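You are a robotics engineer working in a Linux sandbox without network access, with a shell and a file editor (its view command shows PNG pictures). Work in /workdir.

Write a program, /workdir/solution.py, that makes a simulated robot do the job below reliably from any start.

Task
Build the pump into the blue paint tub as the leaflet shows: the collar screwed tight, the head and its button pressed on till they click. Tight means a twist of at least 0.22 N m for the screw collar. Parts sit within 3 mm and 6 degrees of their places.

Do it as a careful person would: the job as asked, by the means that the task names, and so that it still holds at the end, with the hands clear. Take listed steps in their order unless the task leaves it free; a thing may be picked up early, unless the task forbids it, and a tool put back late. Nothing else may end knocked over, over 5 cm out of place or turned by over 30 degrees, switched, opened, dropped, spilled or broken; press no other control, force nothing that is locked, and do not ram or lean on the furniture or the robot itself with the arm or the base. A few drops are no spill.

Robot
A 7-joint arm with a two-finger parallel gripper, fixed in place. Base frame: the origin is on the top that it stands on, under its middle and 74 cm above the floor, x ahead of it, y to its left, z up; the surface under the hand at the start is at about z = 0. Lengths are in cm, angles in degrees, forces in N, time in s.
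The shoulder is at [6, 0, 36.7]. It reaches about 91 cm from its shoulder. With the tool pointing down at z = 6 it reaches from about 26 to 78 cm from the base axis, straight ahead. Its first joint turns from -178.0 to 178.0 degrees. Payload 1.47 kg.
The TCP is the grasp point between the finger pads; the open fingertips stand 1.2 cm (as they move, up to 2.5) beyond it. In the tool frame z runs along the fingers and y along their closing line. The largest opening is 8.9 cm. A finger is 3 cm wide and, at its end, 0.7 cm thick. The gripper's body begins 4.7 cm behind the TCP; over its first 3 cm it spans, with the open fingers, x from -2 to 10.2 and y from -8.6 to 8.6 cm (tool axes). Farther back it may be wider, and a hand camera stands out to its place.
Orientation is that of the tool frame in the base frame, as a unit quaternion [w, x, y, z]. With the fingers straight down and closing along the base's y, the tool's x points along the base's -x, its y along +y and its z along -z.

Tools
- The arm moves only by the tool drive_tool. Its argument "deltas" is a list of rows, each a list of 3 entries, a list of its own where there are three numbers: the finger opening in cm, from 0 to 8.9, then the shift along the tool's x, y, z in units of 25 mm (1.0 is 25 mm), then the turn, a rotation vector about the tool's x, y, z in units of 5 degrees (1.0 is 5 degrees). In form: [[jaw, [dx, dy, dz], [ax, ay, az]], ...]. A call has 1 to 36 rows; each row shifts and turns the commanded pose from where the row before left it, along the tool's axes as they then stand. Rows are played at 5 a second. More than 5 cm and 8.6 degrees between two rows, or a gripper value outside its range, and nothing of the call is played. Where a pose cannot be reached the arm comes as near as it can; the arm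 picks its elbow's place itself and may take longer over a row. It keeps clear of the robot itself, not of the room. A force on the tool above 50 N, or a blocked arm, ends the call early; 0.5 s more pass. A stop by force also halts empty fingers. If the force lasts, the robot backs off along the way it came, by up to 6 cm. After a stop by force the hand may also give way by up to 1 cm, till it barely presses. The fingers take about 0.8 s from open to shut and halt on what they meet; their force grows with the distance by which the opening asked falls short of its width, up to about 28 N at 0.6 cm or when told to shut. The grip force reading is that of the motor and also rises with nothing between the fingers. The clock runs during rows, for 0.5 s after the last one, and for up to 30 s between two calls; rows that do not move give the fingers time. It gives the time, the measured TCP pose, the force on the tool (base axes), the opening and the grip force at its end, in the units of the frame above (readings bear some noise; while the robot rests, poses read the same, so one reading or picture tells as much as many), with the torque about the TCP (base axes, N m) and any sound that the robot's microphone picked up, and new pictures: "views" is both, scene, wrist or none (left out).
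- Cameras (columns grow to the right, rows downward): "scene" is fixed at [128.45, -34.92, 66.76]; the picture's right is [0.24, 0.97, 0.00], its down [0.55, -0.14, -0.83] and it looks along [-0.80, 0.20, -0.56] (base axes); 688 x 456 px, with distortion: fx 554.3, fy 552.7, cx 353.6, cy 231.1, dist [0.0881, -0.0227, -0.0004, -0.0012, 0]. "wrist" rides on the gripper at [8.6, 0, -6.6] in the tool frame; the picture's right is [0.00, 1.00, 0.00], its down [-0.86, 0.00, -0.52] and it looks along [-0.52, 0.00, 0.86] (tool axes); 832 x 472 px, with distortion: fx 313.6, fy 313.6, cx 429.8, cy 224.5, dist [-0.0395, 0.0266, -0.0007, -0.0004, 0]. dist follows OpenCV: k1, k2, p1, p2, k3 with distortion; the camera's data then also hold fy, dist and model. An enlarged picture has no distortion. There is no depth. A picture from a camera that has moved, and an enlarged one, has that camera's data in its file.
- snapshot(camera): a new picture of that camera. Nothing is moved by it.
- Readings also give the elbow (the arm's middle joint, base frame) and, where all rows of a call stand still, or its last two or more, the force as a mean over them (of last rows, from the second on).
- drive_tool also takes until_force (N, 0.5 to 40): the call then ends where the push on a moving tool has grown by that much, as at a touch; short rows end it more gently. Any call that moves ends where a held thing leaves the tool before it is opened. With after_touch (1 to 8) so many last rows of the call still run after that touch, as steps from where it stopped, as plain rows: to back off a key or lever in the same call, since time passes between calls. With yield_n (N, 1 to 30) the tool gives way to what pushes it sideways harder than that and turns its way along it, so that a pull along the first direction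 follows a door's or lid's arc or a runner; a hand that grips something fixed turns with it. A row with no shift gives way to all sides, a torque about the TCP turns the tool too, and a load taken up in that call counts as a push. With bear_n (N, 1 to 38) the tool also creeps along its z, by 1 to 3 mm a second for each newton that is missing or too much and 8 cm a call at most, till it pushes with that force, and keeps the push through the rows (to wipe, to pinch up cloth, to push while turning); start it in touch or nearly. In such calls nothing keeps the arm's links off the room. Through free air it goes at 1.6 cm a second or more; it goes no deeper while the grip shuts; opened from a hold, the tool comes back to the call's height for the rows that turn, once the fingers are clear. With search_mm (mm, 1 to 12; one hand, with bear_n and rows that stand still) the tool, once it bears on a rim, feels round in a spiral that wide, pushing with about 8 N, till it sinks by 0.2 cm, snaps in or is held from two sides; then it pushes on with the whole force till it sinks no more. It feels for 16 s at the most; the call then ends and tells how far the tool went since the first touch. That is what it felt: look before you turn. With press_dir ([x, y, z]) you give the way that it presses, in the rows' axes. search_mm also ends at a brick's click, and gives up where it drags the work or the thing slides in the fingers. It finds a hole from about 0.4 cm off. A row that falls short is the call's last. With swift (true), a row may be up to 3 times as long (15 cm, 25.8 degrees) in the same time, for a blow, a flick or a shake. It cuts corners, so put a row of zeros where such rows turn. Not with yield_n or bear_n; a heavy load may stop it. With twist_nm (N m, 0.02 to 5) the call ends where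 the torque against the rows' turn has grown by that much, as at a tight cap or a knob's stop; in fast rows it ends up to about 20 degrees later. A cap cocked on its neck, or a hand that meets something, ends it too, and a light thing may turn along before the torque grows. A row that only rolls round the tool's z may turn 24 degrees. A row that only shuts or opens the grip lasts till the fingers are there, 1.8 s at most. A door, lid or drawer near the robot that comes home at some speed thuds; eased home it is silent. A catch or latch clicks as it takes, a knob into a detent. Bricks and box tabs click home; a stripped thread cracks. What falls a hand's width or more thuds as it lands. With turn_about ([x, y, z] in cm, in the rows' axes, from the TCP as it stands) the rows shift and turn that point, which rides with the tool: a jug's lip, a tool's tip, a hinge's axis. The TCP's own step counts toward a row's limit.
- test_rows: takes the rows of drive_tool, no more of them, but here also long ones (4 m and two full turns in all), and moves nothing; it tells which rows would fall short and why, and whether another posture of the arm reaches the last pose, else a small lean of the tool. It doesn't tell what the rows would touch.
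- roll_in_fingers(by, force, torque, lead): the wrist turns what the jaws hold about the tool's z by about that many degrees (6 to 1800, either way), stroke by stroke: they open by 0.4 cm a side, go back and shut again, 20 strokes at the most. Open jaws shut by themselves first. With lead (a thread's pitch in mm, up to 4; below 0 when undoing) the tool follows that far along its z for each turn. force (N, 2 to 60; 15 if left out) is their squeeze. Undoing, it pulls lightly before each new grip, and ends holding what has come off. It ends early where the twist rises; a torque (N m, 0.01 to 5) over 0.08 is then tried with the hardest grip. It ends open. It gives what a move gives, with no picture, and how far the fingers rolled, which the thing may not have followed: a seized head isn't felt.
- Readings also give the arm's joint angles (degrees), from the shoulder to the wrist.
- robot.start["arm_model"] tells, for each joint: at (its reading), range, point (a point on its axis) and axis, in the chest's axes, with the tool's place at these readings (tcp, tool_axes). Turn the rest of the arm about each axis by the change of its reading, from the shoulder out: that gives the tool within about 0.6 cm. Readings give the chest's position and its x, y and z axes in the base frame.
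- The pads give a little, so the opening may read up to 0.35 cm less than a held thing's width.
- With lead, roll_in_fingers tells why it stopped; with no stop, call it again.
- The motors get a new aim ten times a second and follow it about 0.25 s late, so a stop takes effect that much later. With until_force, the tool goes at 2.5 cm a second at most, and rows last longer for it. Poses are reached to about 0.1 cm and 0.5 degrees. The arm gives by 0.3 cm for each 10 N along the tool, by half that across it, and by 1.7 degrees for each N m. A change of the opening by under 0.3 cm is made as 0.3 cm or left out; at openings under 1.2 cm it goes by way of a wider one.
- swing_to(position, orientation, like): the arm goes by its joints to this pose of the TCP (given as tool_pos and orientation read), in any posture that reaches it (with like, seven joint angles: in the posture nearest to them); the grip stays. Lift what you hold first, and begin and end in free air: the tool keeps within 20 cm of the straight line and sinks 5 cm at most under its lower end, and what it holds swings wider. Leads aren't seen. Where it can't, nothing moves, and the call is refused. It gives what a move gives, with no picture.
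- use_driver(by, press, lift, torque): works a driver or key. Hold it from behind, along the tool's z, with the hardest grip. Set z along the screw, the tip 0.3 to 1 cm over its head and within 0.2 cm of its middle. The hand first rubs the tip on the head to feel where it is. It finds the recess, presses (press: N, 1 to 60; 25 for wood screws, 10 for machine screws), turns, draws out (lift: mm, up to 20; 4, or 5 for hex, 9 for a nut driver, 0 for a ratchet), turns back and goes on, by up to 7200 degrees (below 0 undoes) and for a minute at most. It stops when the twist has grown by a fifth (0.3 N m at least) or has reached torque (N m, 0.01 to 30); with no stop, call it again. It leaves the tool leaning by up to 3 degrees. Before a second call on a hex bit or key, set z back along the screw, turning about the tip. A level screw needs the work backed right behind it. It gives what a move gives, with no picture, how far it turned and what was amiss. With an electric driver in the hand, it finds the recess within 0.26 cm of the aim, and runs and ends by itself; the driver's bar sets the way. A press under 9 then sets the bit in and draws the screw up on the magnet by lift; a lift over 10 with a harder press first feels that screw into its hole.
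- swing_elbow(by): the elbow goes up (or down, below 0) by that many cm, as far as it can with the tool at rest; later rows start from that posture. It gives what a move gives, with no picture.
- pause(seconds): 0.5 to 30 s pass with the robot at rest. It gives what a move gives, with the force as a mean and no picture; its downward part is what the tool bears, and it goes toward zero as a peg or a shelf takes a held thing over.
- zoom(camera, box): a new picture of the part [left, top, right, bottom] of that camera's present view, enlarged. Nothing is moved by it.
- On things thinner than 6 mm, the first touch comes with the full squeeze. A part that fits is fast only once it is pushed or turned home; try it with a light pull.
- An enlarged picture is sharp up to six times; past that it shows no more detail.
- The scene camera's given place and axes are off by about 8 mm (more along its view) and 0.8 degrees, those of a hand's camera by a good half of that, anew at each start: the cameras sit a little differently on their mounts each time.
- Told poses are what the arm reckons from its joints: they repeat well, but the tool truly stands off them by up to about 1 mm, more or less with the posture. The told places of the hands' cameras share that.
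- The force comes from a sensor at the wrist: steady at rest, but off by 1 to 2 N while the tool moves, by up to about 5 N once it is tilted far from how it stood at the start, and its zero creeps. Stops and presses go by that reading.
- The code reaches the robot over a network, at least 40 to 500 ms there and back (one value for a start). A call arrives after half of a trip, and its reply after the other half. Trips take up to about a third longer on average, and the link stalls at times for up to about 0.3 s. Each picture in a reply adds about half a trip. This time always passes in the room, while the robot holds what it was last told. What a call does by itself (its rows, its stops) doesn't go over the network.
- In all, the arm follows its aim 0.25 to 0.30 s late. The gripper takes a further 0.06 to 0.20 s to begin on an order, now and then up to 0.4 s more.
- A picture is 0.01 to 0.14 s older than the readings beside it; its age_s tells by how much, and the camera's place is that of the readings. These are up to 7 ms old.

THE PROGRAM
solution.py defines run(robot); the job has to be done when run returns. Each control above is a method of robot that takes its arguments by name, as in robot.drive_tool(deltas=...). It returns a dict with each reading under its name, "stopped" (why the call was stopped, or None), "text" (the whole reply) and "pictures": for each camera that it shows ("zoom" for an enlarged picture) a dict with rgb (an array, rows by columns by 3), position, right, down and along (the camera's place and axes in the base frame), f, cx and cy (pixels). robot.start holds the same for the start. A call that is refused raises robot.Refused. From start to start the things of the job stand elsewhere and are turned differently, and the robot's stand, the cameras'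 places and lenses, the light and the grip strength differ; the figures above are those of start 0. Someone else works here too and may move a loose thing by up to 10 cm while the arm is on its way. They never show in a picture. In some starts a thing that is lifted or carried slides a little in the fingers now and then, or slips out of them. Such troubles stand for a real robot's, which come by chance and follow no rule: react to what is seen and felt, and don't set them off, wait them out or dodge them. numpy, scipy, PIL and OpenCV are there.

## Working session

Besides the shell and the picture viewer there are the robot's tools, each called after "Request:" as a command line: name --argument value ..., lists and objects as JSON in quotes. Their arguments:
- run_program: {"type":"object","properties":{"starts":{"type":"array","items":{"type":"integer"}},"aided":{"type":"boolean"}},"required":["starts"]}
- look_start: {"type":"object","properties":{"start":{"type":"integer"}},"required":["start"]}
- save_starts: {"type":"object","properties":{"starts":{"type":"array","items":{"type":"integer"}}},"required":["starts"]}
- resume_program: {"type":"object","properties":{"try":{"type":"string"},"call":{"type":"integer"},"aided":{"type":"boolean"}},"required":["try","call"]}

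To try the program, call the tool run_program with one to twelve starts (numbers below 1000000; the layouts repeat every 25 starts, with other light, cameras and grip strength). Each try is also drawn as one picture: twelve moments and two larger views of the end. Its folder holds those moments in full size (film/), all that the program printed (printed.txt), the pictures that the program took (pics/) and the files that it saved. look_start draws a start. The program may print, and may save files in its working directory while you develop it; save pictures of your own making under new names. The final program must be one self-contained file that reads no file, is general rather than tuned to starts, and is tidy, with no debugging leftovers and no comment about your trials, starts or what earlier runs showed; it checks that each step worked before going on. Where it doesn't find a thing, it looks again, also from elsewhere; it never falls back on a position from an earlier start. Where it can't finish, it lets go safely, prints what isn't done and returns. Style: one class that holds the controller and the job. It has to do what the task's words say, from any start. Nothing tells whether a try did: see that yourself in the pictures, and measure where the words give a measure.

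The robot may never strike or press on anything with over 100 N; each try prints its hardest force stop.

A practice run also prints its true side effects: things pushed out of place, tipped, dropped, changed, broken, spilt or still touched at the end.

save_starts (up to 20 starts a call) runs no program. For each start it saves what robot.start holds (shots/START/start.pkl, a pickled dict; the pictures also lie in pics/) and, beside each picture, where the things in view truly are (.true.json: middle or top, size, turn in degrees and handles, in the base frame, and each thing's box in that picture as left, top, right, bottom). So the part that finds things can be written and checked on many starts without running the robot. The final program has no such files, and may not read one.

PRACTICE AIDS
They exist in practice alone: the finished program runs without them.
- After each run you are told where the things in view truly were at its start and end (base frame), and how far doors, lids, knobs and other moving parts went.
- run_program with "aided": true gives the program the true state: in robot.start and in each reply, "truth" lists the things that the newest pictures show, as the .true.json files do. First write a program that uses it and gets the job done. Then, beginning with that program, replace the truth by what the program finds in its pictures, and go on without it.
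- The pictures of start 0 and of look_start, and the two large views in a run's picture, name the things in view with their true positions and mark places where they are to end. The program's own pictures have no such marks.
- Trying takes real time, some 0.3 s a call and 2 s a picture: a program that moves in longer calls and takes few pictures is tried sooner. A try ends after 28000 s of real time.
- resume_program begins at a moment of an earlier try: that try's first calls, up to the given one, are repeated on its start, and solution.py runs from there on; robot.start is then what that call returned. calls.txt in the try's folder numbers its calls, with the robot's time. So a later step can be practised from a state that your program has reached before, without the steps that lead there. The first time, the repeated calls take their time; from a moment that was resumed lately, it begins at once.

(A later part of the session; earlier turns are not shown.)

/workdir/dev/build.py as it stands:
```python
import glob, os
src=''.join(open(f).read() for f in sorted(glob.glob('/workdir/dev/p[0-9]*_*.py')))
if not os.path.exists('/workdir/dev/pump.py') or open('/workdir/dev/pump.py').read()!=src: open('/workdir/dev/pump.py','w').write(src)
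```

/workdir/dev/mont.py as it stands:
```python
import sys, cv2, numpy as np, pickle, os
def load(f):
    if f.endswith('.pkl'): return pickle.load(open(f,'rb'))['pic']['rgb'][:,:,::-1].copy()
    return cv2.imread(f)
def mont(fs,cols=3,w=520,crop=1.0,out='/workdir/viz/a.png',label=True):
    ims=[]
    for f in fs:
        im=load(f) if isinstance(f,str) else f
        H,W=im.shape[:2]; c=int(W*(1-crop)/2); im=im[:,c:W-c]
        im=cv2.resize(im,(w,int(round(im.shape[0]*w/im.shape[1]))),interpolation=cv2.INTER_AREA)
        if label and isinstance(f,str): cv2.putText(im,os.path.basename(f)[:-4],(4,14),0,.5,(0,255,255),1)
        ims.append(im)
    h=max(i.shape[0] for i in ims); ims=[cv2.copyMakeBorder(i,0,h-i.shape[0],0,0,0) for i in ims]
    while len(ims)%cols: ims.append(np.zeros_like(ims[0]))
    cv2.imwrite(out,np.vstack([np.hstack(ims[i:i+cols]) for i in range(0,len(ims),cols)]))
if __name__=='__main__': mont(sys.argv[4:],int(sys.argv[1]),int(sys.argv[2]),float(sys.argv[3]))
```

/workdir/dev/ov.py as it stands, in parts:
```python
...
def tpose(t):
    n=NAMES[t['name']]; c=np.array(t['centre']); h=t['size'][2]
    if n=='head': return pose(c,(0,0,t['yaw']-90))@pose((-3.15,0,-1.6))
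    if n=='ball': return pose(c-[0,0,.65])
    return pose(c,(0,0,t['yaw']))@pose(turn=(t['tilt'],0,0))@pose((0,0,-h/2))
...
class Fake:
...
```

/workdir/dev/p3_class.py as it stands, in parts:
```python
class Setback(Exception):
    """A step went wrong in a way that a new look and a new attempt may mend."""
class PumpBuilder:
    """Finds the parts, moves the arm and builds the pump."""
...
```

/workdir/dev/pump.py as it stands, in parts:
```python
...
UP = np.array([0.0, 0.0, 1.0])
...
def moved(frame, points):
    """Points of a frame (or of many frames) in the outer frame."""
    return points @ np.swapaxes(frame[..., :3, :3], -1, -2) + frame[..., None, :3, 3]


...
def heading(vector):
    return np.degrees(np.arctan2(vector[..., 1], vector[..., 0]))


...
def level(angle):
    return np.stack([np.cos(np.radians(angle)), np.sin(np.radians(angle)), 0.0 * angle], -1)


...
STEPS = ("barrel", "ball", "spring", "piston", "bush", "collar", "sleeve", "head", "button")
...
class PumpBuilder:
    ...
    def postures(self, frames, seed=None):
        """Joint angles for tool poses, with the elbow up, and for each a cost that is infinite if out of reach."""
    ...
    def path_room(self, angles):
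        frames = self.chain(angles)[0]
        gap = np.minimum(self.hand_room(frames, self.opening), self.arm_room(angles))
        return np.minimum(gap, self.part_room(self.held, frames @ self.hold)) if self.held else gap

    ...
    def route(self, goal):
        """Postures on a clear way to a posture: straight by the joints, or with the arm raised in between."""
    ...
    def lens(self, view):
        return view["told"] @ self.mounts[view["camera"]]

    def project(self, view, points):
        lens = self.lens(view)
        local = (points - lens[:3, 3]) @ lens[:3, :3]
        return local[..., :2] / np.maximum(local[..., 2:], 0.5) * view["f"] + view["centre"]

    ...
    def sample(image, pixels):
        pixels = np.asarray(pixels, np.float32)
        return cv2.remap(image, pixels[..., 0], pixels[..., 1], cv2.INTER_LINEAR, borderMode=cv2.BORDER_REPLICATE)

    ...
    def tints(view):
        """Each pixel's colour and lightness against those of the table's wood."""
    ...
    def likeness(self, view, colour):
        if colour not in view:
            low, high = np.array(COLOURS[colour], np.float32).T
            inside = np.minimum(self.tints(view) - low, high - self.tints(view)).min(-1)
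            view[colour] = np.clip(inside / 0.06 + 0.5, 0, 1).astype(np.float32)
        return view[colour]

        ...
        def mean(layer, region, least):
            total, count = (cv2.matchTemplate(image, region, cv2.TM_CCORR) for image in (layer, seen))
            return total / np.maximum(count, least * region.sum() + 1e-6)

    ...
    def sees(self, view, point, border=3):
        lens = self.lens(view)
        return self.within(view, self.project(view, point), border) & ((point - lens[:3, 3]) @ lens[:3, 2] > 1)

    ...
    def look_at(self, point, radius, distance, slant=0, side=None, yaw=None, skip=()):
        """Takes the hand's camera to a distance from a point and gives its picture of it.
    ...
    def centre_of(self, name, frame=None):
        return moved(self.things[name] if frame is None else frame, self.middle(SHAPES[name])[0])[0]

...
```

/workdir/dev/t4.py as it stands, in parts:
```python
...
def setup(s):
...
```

View /workdir/viz/a.png

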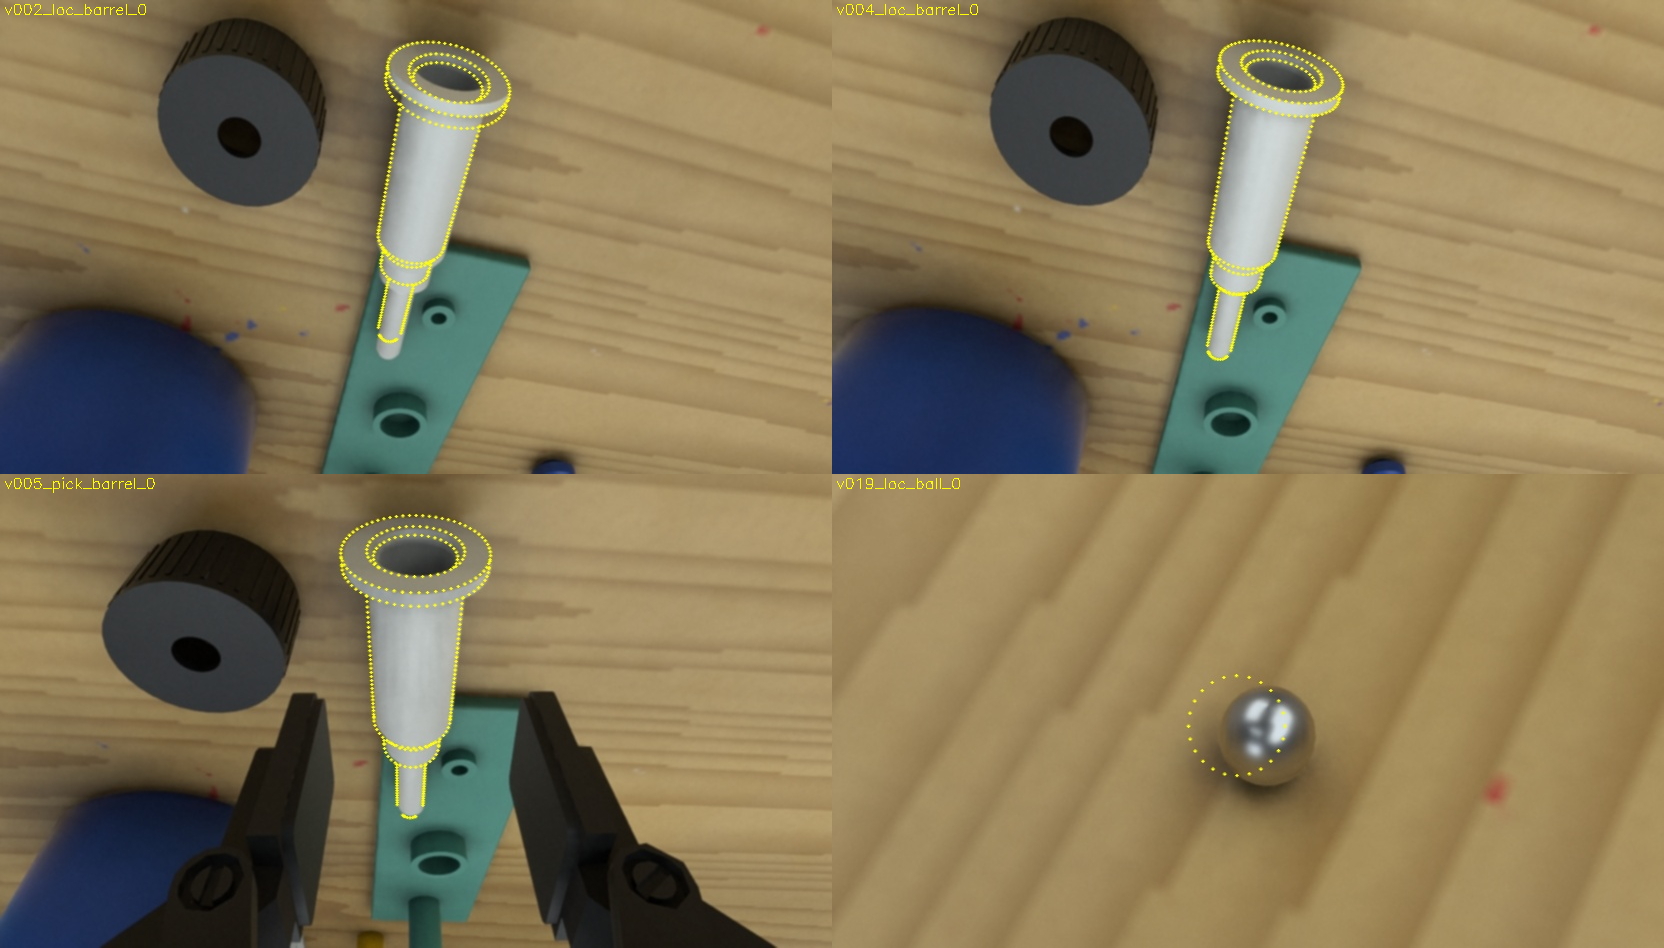

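```bash
cd /workdir/runs; grep REFUSED 016_start5/printed.txt | sed 's/swing_to.*swing_to//' | cut -c1-200 | awk '!s[$0]++' | head -30; grep REFUSED 016_start10/printed.txt | cut -c1-200; grep -v REFUSED 016_start5/printed.txt | grep -v '^   ' | cut -c1-150 | head -70
```

```text
   REFUSED swing_to it found no way there; nothing [ 104.   58.    2.   62.  -15.   42. -145.] [ 113.   35.    1.   98.  -25.   39. -107.] [-16.  59.  17.]
   REFUSED swing_to it found no way there; nothing [  85.   20.    1.   70.   11.  101. -134.] [ 116.   62.    0.   72.   53.   73. -133.] [-36.  46.   8.]
   REFUSED swing_to it found no way there; nothing [  85.   20.    1.   70.   11.  101. -134.] [ 148.   34.   -0.  103.  -28.   33. -109.] [-45.  35.  16.]
   REFUSED swing_to it found no way there; nothing [  85.   20.    1.   70.   11.  101. -134.] [151.  38.  -0.  94. -28.  44. -90.] [-46.  35.  16.]
   REFUSED swing_to it found no way there; nothing [  85.   20.    1.   70.   11.  101. -134.] [152.  44.  -0.  82. -24.  57. -74.] [-47.  36.  16.]
   REFUSED swing_to it found no way there; nothing [  85.   20.    1.   70.   11.  101. -134.] [ 115.   26.    0.   90.   -6.   62. -134.] [-19.  55.  29.]
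   REFUSED swing_to it found no way there; nothing [  85.   20.    1.   70.   11.  101. -134.] [152.  52.  -0.  67. -20.  69. -59.] [-48.  36.  16.]
   REFUSED swing_to it found no way there; nothing [  85.   20.    1.   70.   11.  101. -134.] [ 118.   46.    0.  103.   74.   54. -141.] [-33.  42.   8.]
   REFUSED swing_to it found no way there; nothing [  85.   20.    1.   70.   11.  101. -134.] [ 121.   53.    0.   81.   46.   63. -126.] [-37.  45.  11.]
   REFUSED swing_to it found no way there; nothing [ -5. -16.   0. 111. -17.  84.  27.] [-53. -44.  -0. 131. -15.  87.  69.] [ 17. -26.  48.]
   REFUSED swing_to it found no way there; nothing [ 74. -28.   2. 126.   6.  72. -27.] [143. -21.   0. 121.  14.  71. -60.] [-30.  20.  45.]
   REFUSED swing_to it found no way there; nothing [ 74. -28.   2. 126.   6.  72. -27.] [141. -12.   0. 113.  16.  77. -83.] [-31.  22.  45.]
   REFUSED swing_to it found no way there; nothing [ 74. -28.   2. 126.   6.  72. -27.] [ 140.   -3.    0.  102.   16.   84. -102.] [-33.  24.  45.]
   REFUSED swing_to it found no way there; nothing [ 74. -28.   2. 126.   6.  72. -27.] [ 142.    6.    0.   91.   14.   91. -119.] [-35.  25.  45.]
   REFUSED swing_to it found no way there; nothing [105.  -7.   4. 103.   9.  85. -81.] [ 145.   14.    0.   79.   11.   98. -135.] [-37.  25.  45.]
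   REFUSED swing_to it found no way there; nothing [105.  -7.   4. 103.   9.  85. -81.] [ 148.   21.    0.   68.    8.  104. -151.] [-39.  24.  45.]
   REFUSED swing_to it found no way there; nothing [105.  -7.   4. 103.   9.  85. -81.] [163. -29.  -0. 129.  -7.  65.  25.] [-31.  14.  45.]
   REFUSED swing_to it found no way there; nothing [ 50.  -2.   5.  80.   6.  94. -20.] [126.   3.   0.  68.  13.  99. -56.] [-27.  35.  62.]
   REFUSED swing_to it found no way there; nothing [ 86.   8.   7.  80.   6.  82. -26.] [130.  17.   0.  80.   9.  69. -33.] [-36.  46.  45.]
   REFUSED swing_to it found no way there; nothing [ 86.   8.   7.  80.   6.  82. -26.] [134.  14.   0.  85.   2.  65.  -7.] [-37.  44.  45.]
   REFUSED swing_to it found no way there; nothing [ 86.   8.   7.  80.   6.  82. -26.] [138.  15.  -0.  84.  -5.  66.  20.] [-39.  42.  45.]
   REFUSED swing_to it found no way there; nothing [ 86.   8.   7.  80.   6.  82. -26.] [142.  20.  -0.  75. -11.  73.  45.] [-41.  41.  45.]
   REFUSED swing_to it found no way there; nothing [ 86.   8.   7.  80.   6.  82. -26.] [145.  31.  -0.  59. -15.  84.  66.] [-43.  41.  45.]
   REFUSED swing_to it found no way there; nothing [ 86.   8.   7.  80.   6.  82. -26.] [124.  40.   0.  43.  16.  93. -75.] [-36.  50.  45.]
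   REFUSED swing_to it found no way there; nothing [ 86.   8.   7.  80.   6.  82. -26.] [112.  30.   0.  65.  28.  85. -91.] [-27.  53.  42.]
   REFUSED swing_to it found no way there; nothing [103.  33.   3.  65.  16.  59. -40.] [141.  13.   0.  85.  14.  75. -62.] [-42.  32.  45.]
   REFUSED swing_to it found no way there; nothing [103.  33.   3.  65.  16.  59. -40.] [144.   5.   0.  95.  10.  67. -39.] [-41.  30.  45.]
   REFUSED swing_to it found no way there; nothing [103.  33.   3.  65.  16.  59. -40.] [139.  23.   0.  69.  16.  85. -82.] [-43.  34.  45.]
   REFUSED swing_to it found no way there; nothing [103.  33.   3.  65.  16.  59. -40.] [149.   2.   0. 100.   4.  62. -13.] [-42.  28.  45.]
   REFUSED swing_to it found no way there; nothing [103.  33.   3.  65.  16.  59. -40.] [154.   2.  -0. 100.  -4.  62.  15.] [-43.  26.  45.]
   REFUSED swing_to it found no way there; nothing [ -8. -13.   0. 150. -10.  61. -21.] [-28. -69.   0. 146.  -8.  89.  32.] [ 21. -12.  45.]
   REFUSED swing_to it found no way there; nothing [ -8. -13.   0. 150. -10.  61. -21.] [-47. -72.  -0. 147.   2.  89.  -7.] [ 20. -13.  45.]
   REFUSED swing_to it found no way there; nothing [ -8. -13.   0. 150. -10.  61. -21.] [-65. -68.  -0. 146.  11.  91. -44.] [ 18. -15.  45.]
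   REFUSED swing_to it found no way there; nothing [ -8. -13.   0. 150. -10.  61. -21.] [-75. -59.  -0. 142.  15.  93. -73.] [ 18. -17.  45.]
   REFUSED swing_to it found no way there; nothing [ -8. -13.   0. 150. -10.  61. -21.] [-77. -50.  -0. 137.  16.  95. -95.] [ 18. -19.  45.]
[32|41|77] survey 4 views; mounts [ 0.03 -0.15 -0.2  -0.08 -0.06  0.33] [-0.26  0.57 -0.54  0.65 -0.32 -0.09]
[40|70|105] locate barrel 1.30 ['1.23@85', '0.55@84'] sup 0.80 err [-0.04 -0.1   0.04] lean 85/85
[44|76|112] pick barrel sup 0.25 err [-0.05 -0.09  0.04] lean 85/85 tool lean 5
barrel: the barrel is no longer where it was
[52|88|128] locate barrel 1.30 ['1.25@85', '0.50@83'] sup 0.84 err [-0.07 -0.09  0.07] lean 85/85
[56|93|134] pick barrel sup 0.72 err [-0.1  -0.08  0.04] lean 84/85 tool lean 5
[76|116|164] stack [-0.01  0.02] 0.69 err [-0.1  -0.06  0.07] lean 0/0
[81|121|173] stack [ 0.01 -0.02] 0.78 err [-0.09 -0.09  0.07] lean 0/0
[94|136|196] seated barrel 0.50 [ 0.07 -0.14  1.61] err [-0.04 -0.13  0.06] lean 1/0
[104|147|210] locate ball 0.89 ['0.90@0'] sup 0.83 err [-0.11 -0.04 -0.02] lean 0/0
[109|153|217] pick ball sup 0.76 err [-0.06 -0.08  0.03] lean 0/0 tool lean 0
[127|175|244] stack [-0.01 -0.02] 0.70 err [-0.1  -0.11  0.07] lean 0/0
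[140|189|258] seated ball 0.86 [ 0.09 -0.06  6.74] err [-0.11 -0.07  0.09] lean 0/23
[147|197|267] locate spring 0.94 ['1.22@0', '0.87@90', '0.78@88'] sup 0.80 err [-0.09 -0.02  0.07] lean 0/0
[151|202|273] pick spring sup 0.76 err [-0.09 -0.03  0.07] lean 0/0 tool lean 0
spring: the arm was stopped on its way (the held thing left the tool; the commanded pose is now the measured one)
[164|221|297] locate spring 1.05 ['0.95@90', '0.89@90', '0.59@0'] sup 0.44 err [ 0.06 -0.16 -0.09] lean 90/90
[169|227|304] pick spring sup 0.52 err [ 0.05 -0.15 -0.08] lean 90/90 tool lean 10
spring: no clear way for the arm
[193|266|358] locate spring 0.63 ['0.36@90', '0.34@90', '0.29@0'] sup 0.28 err [-10.59  24.46  -1.01] lean 90/180
[196|269|362] locate spring 0.62 ['0.62@90', '0.56@90', '0.48@0', '0.39@90'] sup 0.35 err [-10.07 -14.02  -1.03] lean 90/180
spring: no clear way for the arm
[215|294|394] locate spring 1.31 ['1.20@0', '0.92@90', '0.90@89', '0.37@90'] sup 0.76 err [-0.13 -0.18 -0.08] lean 0/180
[219|299|400] pick spring sup 0.80 err [-0.12 -0.15 -0.05] lean 0/180 tool lean 0
[234|316|425] stack [ 0.05 -0.08] 0.58 err [-0.05 -0.19  0.07] lean 0/0
[248|331|447] seated spring 0.90 [-0.07 -0.03  8.53] err [-0.05 -0.03 -0.06] lean 1/180
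[255|340|457] locate piston 1.37 ['1.37@0', '0.76@92', '0.64@94'] sup 0.83 err [-0.13 -0.14  0.01] lean 0/0
[259|347|464] pick piston sup 0.93 err [-0.12 -0.13  0.01] lean 0/0 tool lean 10
[277|367|491] stack [-0.05  0.11] 0.57 err [-0.1  -0.08  0.07] lean 0/0
[290|381|511] seated piston 0.87 [-0.05 -0.07 12.5 ] err [-0.04 -0.16 -0.05] lean 0/0
[297|391|524] locate bush 1.39 ['1.30@0', '0.65@52', '0.64@50', '0.53@180'] sup 0.94 err [-0.09 -0.11  0.06] lean 0/0
[301|396|529] pick bush sup 0.92 err [-0.09 -0.1   0.08] lean 0/0 tool lean 10
[316|412|553] stack [ 0.01 -0.  ] 0.74 err [-0.09 -0.08  0.07] lean 0/0
[329|427|576] seated bush 0.93 [-0.07 -0.09 14.24] err [-0.06 -0.17  0.04] lean 0/0
[336|434|585] locate collar 1.44 []
[343|442|595] locate collar 1.43 []
[346|445|598] locate collar 0.65 []
[362|466|622] locate collar 1.28 []
[411|553|712] locate collar 1.43 []
collar: the collar was not found
[422|566|730] locate collar 1.38 ['1.05@0', '0.77@180', '0.48@90', '0.44@91'] sup 0.89 err [-0.09 -0.05  0.11] lean 0/0
[426|572|737] pick collar sup 0.92 err [-0.1  -0.05  0.12] lean 0/0 tool lean 0
[443|592|765] stack [-0.    0.03] 0.87 err [-0.09 -0.05  0.07] lean 0/0
[456|608|791] seated collar 0.93 [ 0.01 -0.02 14.65] err [-0.08 -0.08  0.05] lean 0/0
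collar: no clear way for the arm
collar: no clear way for the arm
collar: no clear way for the arm
Traceback (most recent call last):
  File "/workdir/dev/log.py", line 78, in run
  File "/workdir/dev/pump.py", line 1472, in build
pump.Setback: the collar is not built in
```

```bash
cd /workdir/runs; grep -v REFUSED 016_start10/printed.txt | grep -v '^   ' | cut -c1-150 | head -50; tail -32 016_start0/printed.txt | cut -c1-150; cat ../dev/t4.py | head -40
```

```text
[28|40|72] survey 3 views; mounts [ 0.46 -0.13  0.43 -0.09  0.27  0.08] [-0.35  0.91  0.65 -0.54 -0.24 -0.17]
[36|69|101] locate barrel 0.97 ['0.87@83'] sup 0.40 err [ 0.12  0.01 -0.05] lean 83/80
[43|81|117] locate barrel 1.27 ['1.04@78', '0.64@86'] sup 0.39 err [0.14 0.11 0.09] lean 78/80
barrel: no clear way for the arm
[54|95|135] locate barrel 1.11 ['0.87@83'] sup 0.27 err [-0.02  0.16  0.08] lean 83/80
barrel: no clear way for the arm
[65|110|153] locate barrel 1.00 ['1.07@79'] sup 0.75 err [0.21 0.02 0.16] lean 79/80
[69|116|160] pick barrel sup 0.57 err [0.17 0.05 0.09] lean 79/80 tool lean 29
[88|140|193] stack [-0.    0.01] 0.78 err [0.12 0.09 0.16] lean 0/0
[100|157|219] seated barrel 0.52 [ 0.07 -0.05  1.74] err [0.18 0.01 0.19] lean 0/0
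[110|171|235] locate ball 0.77 ['0.96@0'] sup 0.82 err [ 0.07 -0.02 -0.01] lean 0/0
[114|176|240] pick ball sup 0.81 err [ 0.08 -0.01  0.01] lean 0/0 tool lean 30
[133|201|266] stack [ 0.   -0.01] 0.60 err [0.12 0.08 0.16] lean 0/0
[145|216|284] seated ball 0.86 [ 0.04 -0.1   6.75] err [0.16 0.08 0.1 ] lean 0/19
[152|227|297] locate spring 1.16 ['1.20@0', '0.91@88', '0.84@91'] sup 0.70 err [0.15 0.05 0.05] lean 0/0
[156|234|305] pick spring sup 0.70 err [0.14 0.03 0.15] lean 0/0 tool lean 10
[172|254|332] stack [ 0.   -0.04] 0.67 err [0.12 0.04 0.16] lean 0/0
[186|272|355] seated spring 0.80 [ 0.19 -0.14  8.57] err [ 0.26 -0.02  0.06] lean 2/0
[193|280|366] locate piston 1.38 ['1.14@0', '0.76@93', '0.75@91'] sup 0.57 err [0.13 0.02 0.03] lean 0/0
[197|287|373] pick piston sup 0.84 err [ 0.12 -0.01  0.07] lean 0/0 tool lean 0
[211|306|398] stack [0.02 0.02] 0.72 err [0.14 0.06 0.16] lean 0/0
[224|321|425] seated piston 0.88 [-0.04 -0.02 12.57] err [0.09 0.05 0.02] lean 0/0
[232|332|437] locate bush 1.24 ['1.13@0', '0.60@50', '0.60@51', '0.37@180'] sup 0.94 err [0.19 0.06 0.15] lean 0/0
[236|338|444] pick bush sup 0.93 err [0.16 0.02 0.21] lean 0/0 tool lean 10
[254|361|472] stack [-0.01 -0.01] 0.74 err [0.13 0.05 0.16] lean 0/0
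[267|378|499] seated bush 0.92 [ 0.09 -0.04 14.39] err [0.12 0.01 0.19] lean 0/0
[274|388|509] locate collar 1.38 []
[284|400|525] locate collar 1.22 ['0.52@91', '0.50@90'] sup 0.23 err [ 0.51 -0.9   1.13] lean 91/0
[287|405|531] locate collar 0.64 []
[305|432|562] locate collar 1.06 []
collar: no clear way for the arm
[317|450|582] locate collar 1.27 ['0.52@91', '0.52@89'] sup 0.29 err [1.2  0.25 1.31] lean 91/0
[321|455|587] locate collar 0.91 []
[339|484|617] locate collar 1.13 ['0.46@89', '0.40@89'] sup 0.25 err [ 0.22 -0.81  1.  ] lean 89/0
collar: no clear way for the arm
[352|504|639] locate collar 1.26 ['0.49@92', '0.41@87'] sup 0.37 err [1.13 0.41 1.28] lean 92/0
[356|510|646] locate collar 0.87 []
[374|538|675] locate collar 1.15 []
collar: no clear way for the arm
[387|560|697] locate collar 1.26 ['0.45@88', '0.44@92'] sup 0.35 err [0.79 0.26 0.85] lean 88/0
[391|566|703] locate collar 0.76 []
[409|594|734] locate collar 1.18 ['0.53@87', '0.45@93'] sup 0.30 err [ 0.4  -1.22  1.42] lean 87/0
collar: no clear way for the arm
[422|614|757] locate collar 1.20 ['0.53@92', '0.51@91'] sup 0.34 err [1.22 0.25 1.2 ] lean 92/0
[426|619|763] locate collar 0.93 []
[444|648|794] locate collar 1.19 []
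collar: no clear way for the arm
Traceback (most recent call last):
  File "/workdir/dev/log.py", line 78, in run
  File "/workdir/dev/pump.py", line 1472, in build
[631|898|1310] seated head 0.91 [ 0.1  -0.01 19.61] err [ 0.09 -0.09  0.04] lean 2/2 yaw 0.9
[638|906|1318] locate button 1.42 ['1.35@0', '0.89@180'] sup 0.87 err [ 0.11  0.   -0.03] lean 0/0
   plan button direct lean 60 [0.31 1.14 3.34] 0.2s
[642|914|1325] pick button sup 0.22 err [ 0.11 -0.   -0.03] lean 0/0 tool lean 60
button: the button is no longer where it was
[649|921|1332] tub refound err [-0.48 -0.22  0.01] lean 0/0
[655|929|1340] locate button 1.41 ['1.33@0', '0.97@180'] sup 0.77 err [ 0.18 -0.03 -0.12] lean 0/0
   plan button direct lean 60 [0.31 1.14 3.34] 0.1s
[660|936|1347] pick button sup 0.16 err [ 0.18 -0.03 -0.13] lean 0/0 tool lean 60
button: the button is no longer where it was
[667|943|1353] tub refound err [-0.45 -0.25  0.01] lean 0/0
[673|950|1360] locate button 1.41 ['1.36@0', '0.98@180'] sup 0.82 err [ 0.17 -0.03 -0.05] lean 0/0
   plan button direct lean 60 [0.31 1.14 3.34] 0.2s
[678|958|1366] pick button sup 0.17 err [ 0.16 -0.03 -0.05] lean 0/0 tool lean 60
button: the button is no longer where it was
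[685|965|1373] tub refound err [-0.48 -0.24  0.01] lean 0/0
[691|972|1380] locate button 1.41 ['1.35@0', '0.98@180'] sup 0.81 err [ 0.16 -0.01 -0.1 ] lean 0/0
   plan button direct lean 60 [0.31 1.14 3.34] 0.2s
[697|980|1387] pick button sup 0.17 err [ 0.16 -0.01 -0.1 ] lean 0/0 tool lean 60
button: the button is no longer where it was
[704|987|1394] tub refound err [ 0.12 -0.02  0.01] lean 0/0
[710|994|1401] locate button 1.41 ['1.35@0', '0.91@180'] sup 0.82 err [ 0.18 -0.04 -0.07] lean 0/0
   plan button direct lean 60 [0.31 1.14 3.34] 0.2s
[715|1001|1406] pick button sup 0.16 err [ 0.18 -0.04 -0.06] lean 0/0 tool lean 60
button: the button is no longer where it was
Traceback (most recent call last):
  File "/workdir/dev/log.py", line 78, in run
    try: b.build(); print(b.stamp(),'DONE')
         ~~~~~~~^^
  File "/workdir/dev/pump.py", line 1472, in build
    raise Setback(f"the {name} is not built in")
pump.Setback: the button is not built in
from ov import *
class R: pass
def setup(s):
    r=R(); r.start=pickle.load(open(f'/workdir/shots/{s}/start.pkl','rb'))
    b=PumpBuilder(r); d=SV(s)
    for k,t in d['truth'].items():
        if k in NAMES:
            n=NAMES[k]; F=tpose(t)
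            b.things[n]=F if n not in STEPS or n=='head' else b.pointing(F[:3,3],F[:3,2])
    b.things['wall']=b.things['leaflet']
    return b
if __name__=='__main__':
  for s,n in ((13,'barrel'),(9,'barrel'),(17,'barrel'),(14,'piston')):
    b=setup(s)
    G,lean,merit=b.grips(n,np.arange(-20,91,10) if n=='barrel' else [0,10,20],GRIPS[n][2])
    F=b.things[n]@G; op=GRIPS[n][0]+1.6
    q,st=b.postures(F)
    for i in range(len(G))[::1 if n=='barrel' else 12]:
        sp=b.hand_spheres(op); c=moved(F[i],sp[:,:3])
        g={k:round(float((b.distance(b.shape_of(k),c)-sp[:,3]).min()),2) for k in b.things}
        print(s,lean[i],merit[i].round(2),G[i][:3,3],F[i][:3,3],q[i].round(),st[i].round(2),'table',(c[:,2]-sp[:,3]).min().round(2),{k:v for k,v in g.items() if v<1})
```

```bash
cd /workdir/dev; cat sv.py; cat > t13.py <<'E'
from t4 import *
for s in range(20):
    b=setup(s); out=[]
    for n in ('tub','leaflet',*STEPS):
        if n in b.things:
            c=b.centre_of(n); out.append('%s %.0f/%.0f'%(n[:3],np.hypot(*c[:2]),heading(c)))
    print(s,*out,sep=' | ')
E
OMP_NUM_THREADS=1 python3 t13.py; ls ../runs/016_start0 | grep -i "seat_collar\|sleeve"; ls ../runs/016_start10 | head -20
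```

```text
import glob, pickle
def SV(s): return pickle.load(open(glob.glob(f'/workdir/runs/00[89]_start{s}/survey.pkl')[0],'rb'))
0 | tub 52/-39 | lea 40/-67 | bar 68/-27 | bal 81/-20 | spr 34/3 | pis 64/-52 | bus 50/-14 | col 63/-22 | sle 40/6 | hea 29/-38 | but 79/-42
1 | tub 57/24 | lea 75/50 | bar 55/59 | bal 32/53 | spr 88/19 | pis 38/24 | bus 67/39 | col 51/71 | sle 75/7 | hea 81/24 | but 37/60
2 | tub 50/28 | lea 71/52 | bar 64/40 | bal 37/32 | spr 64/36 | pis 52/45 | bus 69/24 | col 22/31 | sle 58/14 | hea 79/25 | but 48/74
3 | tub 52/24 | lea 75/50 | bar 50/67 | bal 68/33 | spr 83/32 | pis 36/23 | bus 72/11 | col 56/41 | sle 76/35 | hea 80/28 | but 63/36
4 | tub 53/37 | lea 72/53 | bar 44/47 | bal 33/67 | spr 57/22 | pis 33/28 | bus 48/24 | col 38/74 | sle 80/17 | hea 78/26 | but 54/52
5 | tub 43/46 | lea 69/34 | bar 41/70 | bal 55/53 | spr 61/47 | pis 74/75 | bus 32/14 | col 64/77 | sle 26/-8 | hea 41/21 | but 61/53
6 | tub 56/17 | lea 73/52 | bar 62/41 | bal 39/4 | spr 66/30 | pis 45/62 | bus 50/38 | col 26/68 | sle 65/2 | hea 87/26 | but 39/22
7 | tub 43/17 | lea 69/53 | bar 47/41 | bal 41/52 | spr 55/18 | pis 44/78 | bus 72/19 | col 36/87 | sle 78/24 | hea 73/33 | but 32/40
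8 | tub 60/-16 | lea 76/4 | bar 38/-8 | bal 28/6 | spr 75/-20 | pis 39/25 | bus 82/-27 | col 43/-20 | sle 61/-5 | hea 80/-17 | but 54/-1
9 | tub 55/41 | lea 72/53 | bar 41/20 | bal 46/29 | spr 65/29 | pis 47/75 | bus 81/22 | col 36/29 | sle 87/10 | hea 78/30 | but 41/79
10 | tub 56/-12 | lea 61/9 | bar 29/-20 | bal 30/11 | spr 78/-13 | pis 44/-24 | bus 77/-23 | col 41/-10 | sle 62/-35 | hea 73/-17 | but 20/-27
11 | tub 63/-8 | lea 71/9 | bar 29/13 | bal 55/31 | spr 62/-23 | pis 35/-23 | bus 83/-29 | col 46/2 | sle 49/-12 | hea 80/-18 | but 47/27
12 | tub 58/-7 | lea 78/2 | bar 37/-14 | bal 27/9 | spr 53/-40 | pis 46/1 | bus 84/-20 | col 48/-20 | sle 85/-15 | hea 75/-12 | but 25/-11
13 | tub 48/22 | lea 64/42 | bar 62/23 | bal 58/8 | spr 50/-2 | pis 37/32 | bus 54/-11 | col 38/45 | sle 75/-0 | hea 77/20 | but 21/34
14 | tub 41/23 | lea 64/48 | bar 60/25 | bal 43/45 | spr 75/13 | pis 52/13 | bus 56/36 | col 34/68 | sle 43/4 | hea 75/21 | but 49/38
15 | tub 53/-17 | lea 73/5 | bar 35/-11 | bal 41/4 | spr 42/-7 | pis 28/19 | bus 63/-9 | col 50/5 | sle 75/-26 | hea 77/-16 | but 37/21
16 | tub 57/33 | lea 68/51 | bar 34/87 | bal 37/22 | spr 51/12 | pis 31/46 | bus 77/17 | col 44/16 | sle 67/10 | hea 74/27 | but 29/75
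17 | tub 46/11 | lea 73/45 | bar 26/25 | bal 54/44 | spr 61/29 | pis 34/44 | bus 54/32 | col 43/71 | sle 47/27 | hea 79/26 | but 41/39
18 | tub 51/35 | lea 72/53 | bar 53/54 | bal 31/79 | spr 59/21 | pis 53/75 | bus 64/30 | col 44/10 | sle 80/10 | hea 79/32 | but 41/25
19 | tub 49/25 | lea 64/42 | bar 43/-4 | bal 35/56 | spr 83/28 | pis 64/21 | bus 77/12 | col 24/43 | sle 61/18 | hea 74/19 | but 29/71
v053_seat_collar.pkl
v053_seat_collar_0.jpg
v053_seat_collar_1.jpg
v054_seat_collar.pkl
v054_seat_collar_0.jpg
v054_seat_collar_1.jpg
v055_loc_sleeve.pkl
v055_loc_sleeve_0.jpg
v056_pick_sleeve.pkl
v056_pick_sleeve_0.jpg
v057_held_sleeve.pkl
v057_held_sleeve_0.jpg
v057_held_sleeve_1.jpg
v058_seat_sleeve.pkl
v058_seat_sleeve_0.jpg
v058_seat_sleeve_1.jpg
calls.txt
film
film.png
pics
printed.txt
solution.py
v001_survey.pkl
v002_loc_barrel.pkl
v002_loc_barrel_0.jpg
v003_loc_barrel.pkl
v003_loc_barrel_0.jpg
v004_loc_barrel.pkl
v004_loc_barrel_0.jpg
v005_loc_barrel.pkl
v005_loc_barrel_0.jpg
v006_pick_barrel.pkl
v006_pick_barrel_0.jpg
v007_held_barrel.pkl
v007_held_barrel_0.jpg
v007_held_barrel_1.jpg
```

```bash
cd /workdir/dev; cat >> ov.py <<'E'
def state(path,start=None):
    import re
    k=int(re.search(r'start(\d+)',path).group(1)) if start is None else start
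    b=PumpBuilder(Fake(k if os.path.exists(f'/workdir/shots/{k}') else 0)); d=pickle.load(open(path,'rb'))
    for key in('things','mounts','hold','held','built','tool','angles','opening','label'):
        if key in d: setattr(b,key,d[key])
    if 'angles' not in d: b.angles=b.postures(b.tool[None])[0][0]
    def revive(v):
        sm=cv2.GaussianBlur(np.asarray(v['raw'],np.float32),(0,0),.9); return dict(v,rgb=sm,tone=np.sqrt(sm+8)*24)
    return b,[revive(v) for v in d['views']],d['truth']
E
cat > t14.py <<'E'
from ov import *
def dbg(b,frames,angles,cost):
    print('start',b.angles.round(),b.tool[:3,3],'room',b.path_room(b.angles[None]),np.isfinite(cost).sum())
    for i in np.argsort(cost)[:8]:
        t=time.time(); r=b.route(angles[i]); print('  ',angles[i].round(),frames[i][:3,3],cost[i].round(2),r is not None,'%.2f'%(time.time()-t))
    raise Setback('x')
for p,n in (('016_start0/v054_seat_collar','sleeve'),('016_start10/v003_loc_barrel','barrel')):
    b,V,T=state(f'/workdir/runs/{p}.pkl'); b.opening=6.8
    b.travel_to_best=lambda *a: dbg(b,*a)
    try:
        if n=='sleeve': b.look_at(b.things[n][:3,3]*[1,1,0],15,38,skip=STEPS)
        else:
            print(T['barrel'])
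            b.look_at(np.array(T['barrel']['centre']),15,38,skip=STEPS)
    except Setback: pass
    print({k:v[:3,3] for k,v in b.things.items()})
E
OMP_NUM_THREADS=1 python3 t14.py; grep -n -A12 "^51[5-9]\|^ *51[5-9]" ../runs/016_start0/calls.txt | cut -c1-220 | head -20
```

```text
start [-43.   9.  -0. 123.  -0.  48. -43.] [ 40.83 -32.82  22.91] room [2.62] 132
   [-12. -36.   0. 156.  18.  56. -82.] [36.57 -1.2  29.38] 0.63 True 0.02
   [ -13.  -26.    0.  148.   19.   60. -103.] [38.56 -1.79 29.38] 0.64 True 0.02
   [ -12.  -17.    0.  140.   17.   64. -120.] [40.64 -1.66 29.38] 0.78 True 0.02
   [  -9.  -10.    0.  133.   13.   68. -135.] [42.55 -0.84 29.38] 0.9 True 0.02
   [ -8. -46.   0. 163.  15.  52. -56.] [34.89  0.04 29.38] 0.93 True 0.02
   [  -4.   -5.    0.  126.   10.   72. -149.] [44.06  0.6  29.38] 1.08 True 0.02
   [ 27. -30.  -0. 152. -19.  59.  97.] [35.94  9.17 29.38] 1.19 True 0.02
   [ 25. -40.  -0. 160. -18.  55.  74.] [34.43  7.74 29.38] 1.21 True 0.02
{'stand': array([0., 0., 0.]), 'tub': array([ 40.83, -32.72,   0.01]), 'leaflet': array([ 16.24, -37.58,  -0.  ]), 'wall': array([ 16.24, -37.58,  -0.  ]), 'well rack': array([ 53.75, -41.03,  -0.  ]), 'head': array([ 26.25, -19.21,   4.06]), 'peg rack': array([ 28.4 , -11.55,  -0.  ]), 'sleeve': array([39.25,  4.17, -0.04]), 'button': array([ 59.14, -52.42,  -0.02]), 'barrel': array([ 40.88, -32.65,   1.51]), 'ball': array([ 40.83, -32.56,   6.65]), 'spring': array([ 40.82, -32.57,   8.55]), 'piston': array([ 40.97, -32.68,  12.48]), 'bush': array([ 40.87, -32.7 ,  14.21]), 'collar': array([ 40.81, -32.78,  14.59])}
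{'name': 'pump barrel', 'centre': [26.8, -9.9, 1.8], 'size': [4.2, 4.2, 13.9], 'yaw': 142.0, 'tilt': 80, 'foot_top_z': [-1.9, 5.5]}
start [-43. -15.   0. 151.  13.  61.  28.] [ 28.51 -15.62  21.36] room [8.] 140
   [  1. -38.  -0. 152. -14.  76. 126.] [30.54 -4.7  31.5 ] 0.95 True 0.01
   [  6. -49.  -0. 158. -16.  76. 111.] [28.53 -3.74 31.5 ] 0.96 True 0.01
   [ -4. -30.  -0. 146. -11.  76. 140.] [32.09 -6.29 31.5 ] 1.04 True 0.01
   [  8. -62.   0. 164. -16.  77.  92.] [26.32 -3.52 31.5 ] 1.08 True 0.01
   [-11. -25.  -0. 141.  -8.  77. 152.] [33.   -8.32 31.5 ] 1.31 True 0.01
   [ -56.  -46.    0.  156.   15.   77. -120.] [ 23.06 -15.1   31.5 ] 1.36 True 0.01
   [  6. -77.   0. 170. -15.  80.  67.] [24.17 -4.07 31.5 ] 1.38 True 0.01
   [ -51.  -36.    0.  150.   12.   77. -135.] [ 25.07 -16.06  31.5 ] 1.38 True 0.01
{'stand': array([0., 0., 0.]), 'tub': array([ 54.42, -11.91,   0.16]), 'leaflet': array([60.35,  9.21,  0.  ]), 'wall': array([60.35,  9.21,  0.  ]), 'well rack': array([34.73,  2.06, -0.01]), 'head': array([ 67.32, -19.46,   4.29]), 'peg rack': array([ 61.98, -25.4 ,  -0.01]), 'collar': array([41.06, -6.79, -0.03]), 'bush': array([ 71.36, -29.75,   0.02]), 'piston': array([ 39.98, -17.32,   0.06]), 'sleeve': array([ 50.9 , -35.94,  -0.02]), 'button': array([17.92, -9.17, -0.03]), 'spring': array([ 76.49, -17.33,  -0.01]), 'ball': array([29.44,  5.76, -0.  ])}
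515:515 757.9 s drive_tool
516:516 758.0 s zoom
517:517 758.3 s zoom
518:518 758.7 s zoom
519:519 763.7 s drive_tool
520-520 763.9 s zoom
521-521 765.2 s swing_to
522-522 767.1 s swing_to
523-523 768.9 s swing_to
524-524 770.0 s swing_to
525-525 771.1 s pause
526-526 771.3 s zoom
527-527 773.8 s swing_to
528-528 775.0 s pause
529-529 775.1 s zoom
530-530 777.6 s drive_tool
531-531 779.7 s swing_to
```

```bash
cd /workdir/dev; cat > t15.py <<'E'
from ov import *
import glob
for p in sorted(glob.glob('/workdir/runs/01[46]_*/v*_loc_collar.pkl'))[::2]:
    b,V,T=state(p); v=V[0]; F=tpose(T['collar'])
    if not b.sees(v,F[:3,3]): continue
    t=b.tints(v); top=b.project(v,moved(F,1.7*level(np.arange(0,360,20.))+3*UP))
    e=heading(b.lens(v)[:3,3]-F[:3,3]); side=b.project(v,F[:3,3]+2.7*level(e+np.arange(-50,51,10.))+1.5*UP)
    print(p[14:45],'top',np.median(b.sample(t,top[None])[0],0),'side',np.median(b.sample(t,side[None])[0],0),'wood',b.likeness(v,'wood').mean().round(2))
E
OMP_NUM_THREADS=1 python3 t15.py; cd ..; python3 dev/mont.py 4 416 0.6 runs/016_start{0,1,5,10}/v*_seat_barrel_0.jpg runs/016_start{0,1,5,10}/v*_seat_barrel_1.jpg
```

```text
014_start14/v022_loc_collar.pkl top [-0.2   0.37 -0.6 ] side [-0.    0.04 -0.59] wood 0.9
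016_start0/v041_loc_collar.pkl top [-0.17  0.35 -0.43] side [ 0.04 -0.05 -0.29] wood 0.85
016_start0/v043_loc_collar.pkl top [-0.19  0.43 -0.72] side [ 0.02  0.02 -0.33] wood 0.9
016_start0/v046_loc_collar.pkl top [-0.18  0.36 -0.49] side [ 0.04 -0.05 -0.3 ] wood 0.82
016_start0/v048_loc_collar.pkl top [-0.2   0.44 -0.84] side [ 0.02  0.03 -0.34] wood 0.91
016_start1/v023_loc_collar.pkl top [-0.21  0.44 -0.72] side [-0.    0.03 -0.38] wood 0.85
016_start10/v027_loc_collar.pkl top [-0.18  0.38 -0.52] side [ 0.03  0.02 -0.35] wood 0.65
016_start10/v029_loc_collar.pkl top [-0.17  0.34 -0.42] side [ 0.01 -0.04 -0.34] wood 0.7
016_start10/v033_loc_collar.pkl top [-0.18  0.36 -0.48] side [ 0.02  0.   -0.33] wood 0.63
016_start10/v035_loc_collar.pkl top [-0.17  0.35 -0.44] side [ 0.03 -0.02 -0.33] wood 0.69
016_start10/v039_loc_collar.pkl top [-0.18  0.37 -0.51] side [ 0.01  0.02 -0.35] wood 0.63
016_start10/v041_loc_collar.pkl top [-0.18  0.33 -0.46] side [ 0.03 -0.   -0.35] wood 0.7
016_start5/v033_loc_collar.pkl top [-0.17  0.36 -0.47] side [ 0.05 -0.06 -0.59] wood 0.86
016_start5/v035_loc_collar.pkl top [-0.17  0.36 -0.33] side [ 0.03 -0.02 -0.36] wood 0.86
016_start5/v037_loc_collar.pkl top [-0.17  0.35 -0.51] side [ 0.03 -0.03 -0.32] wood 0.79
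```

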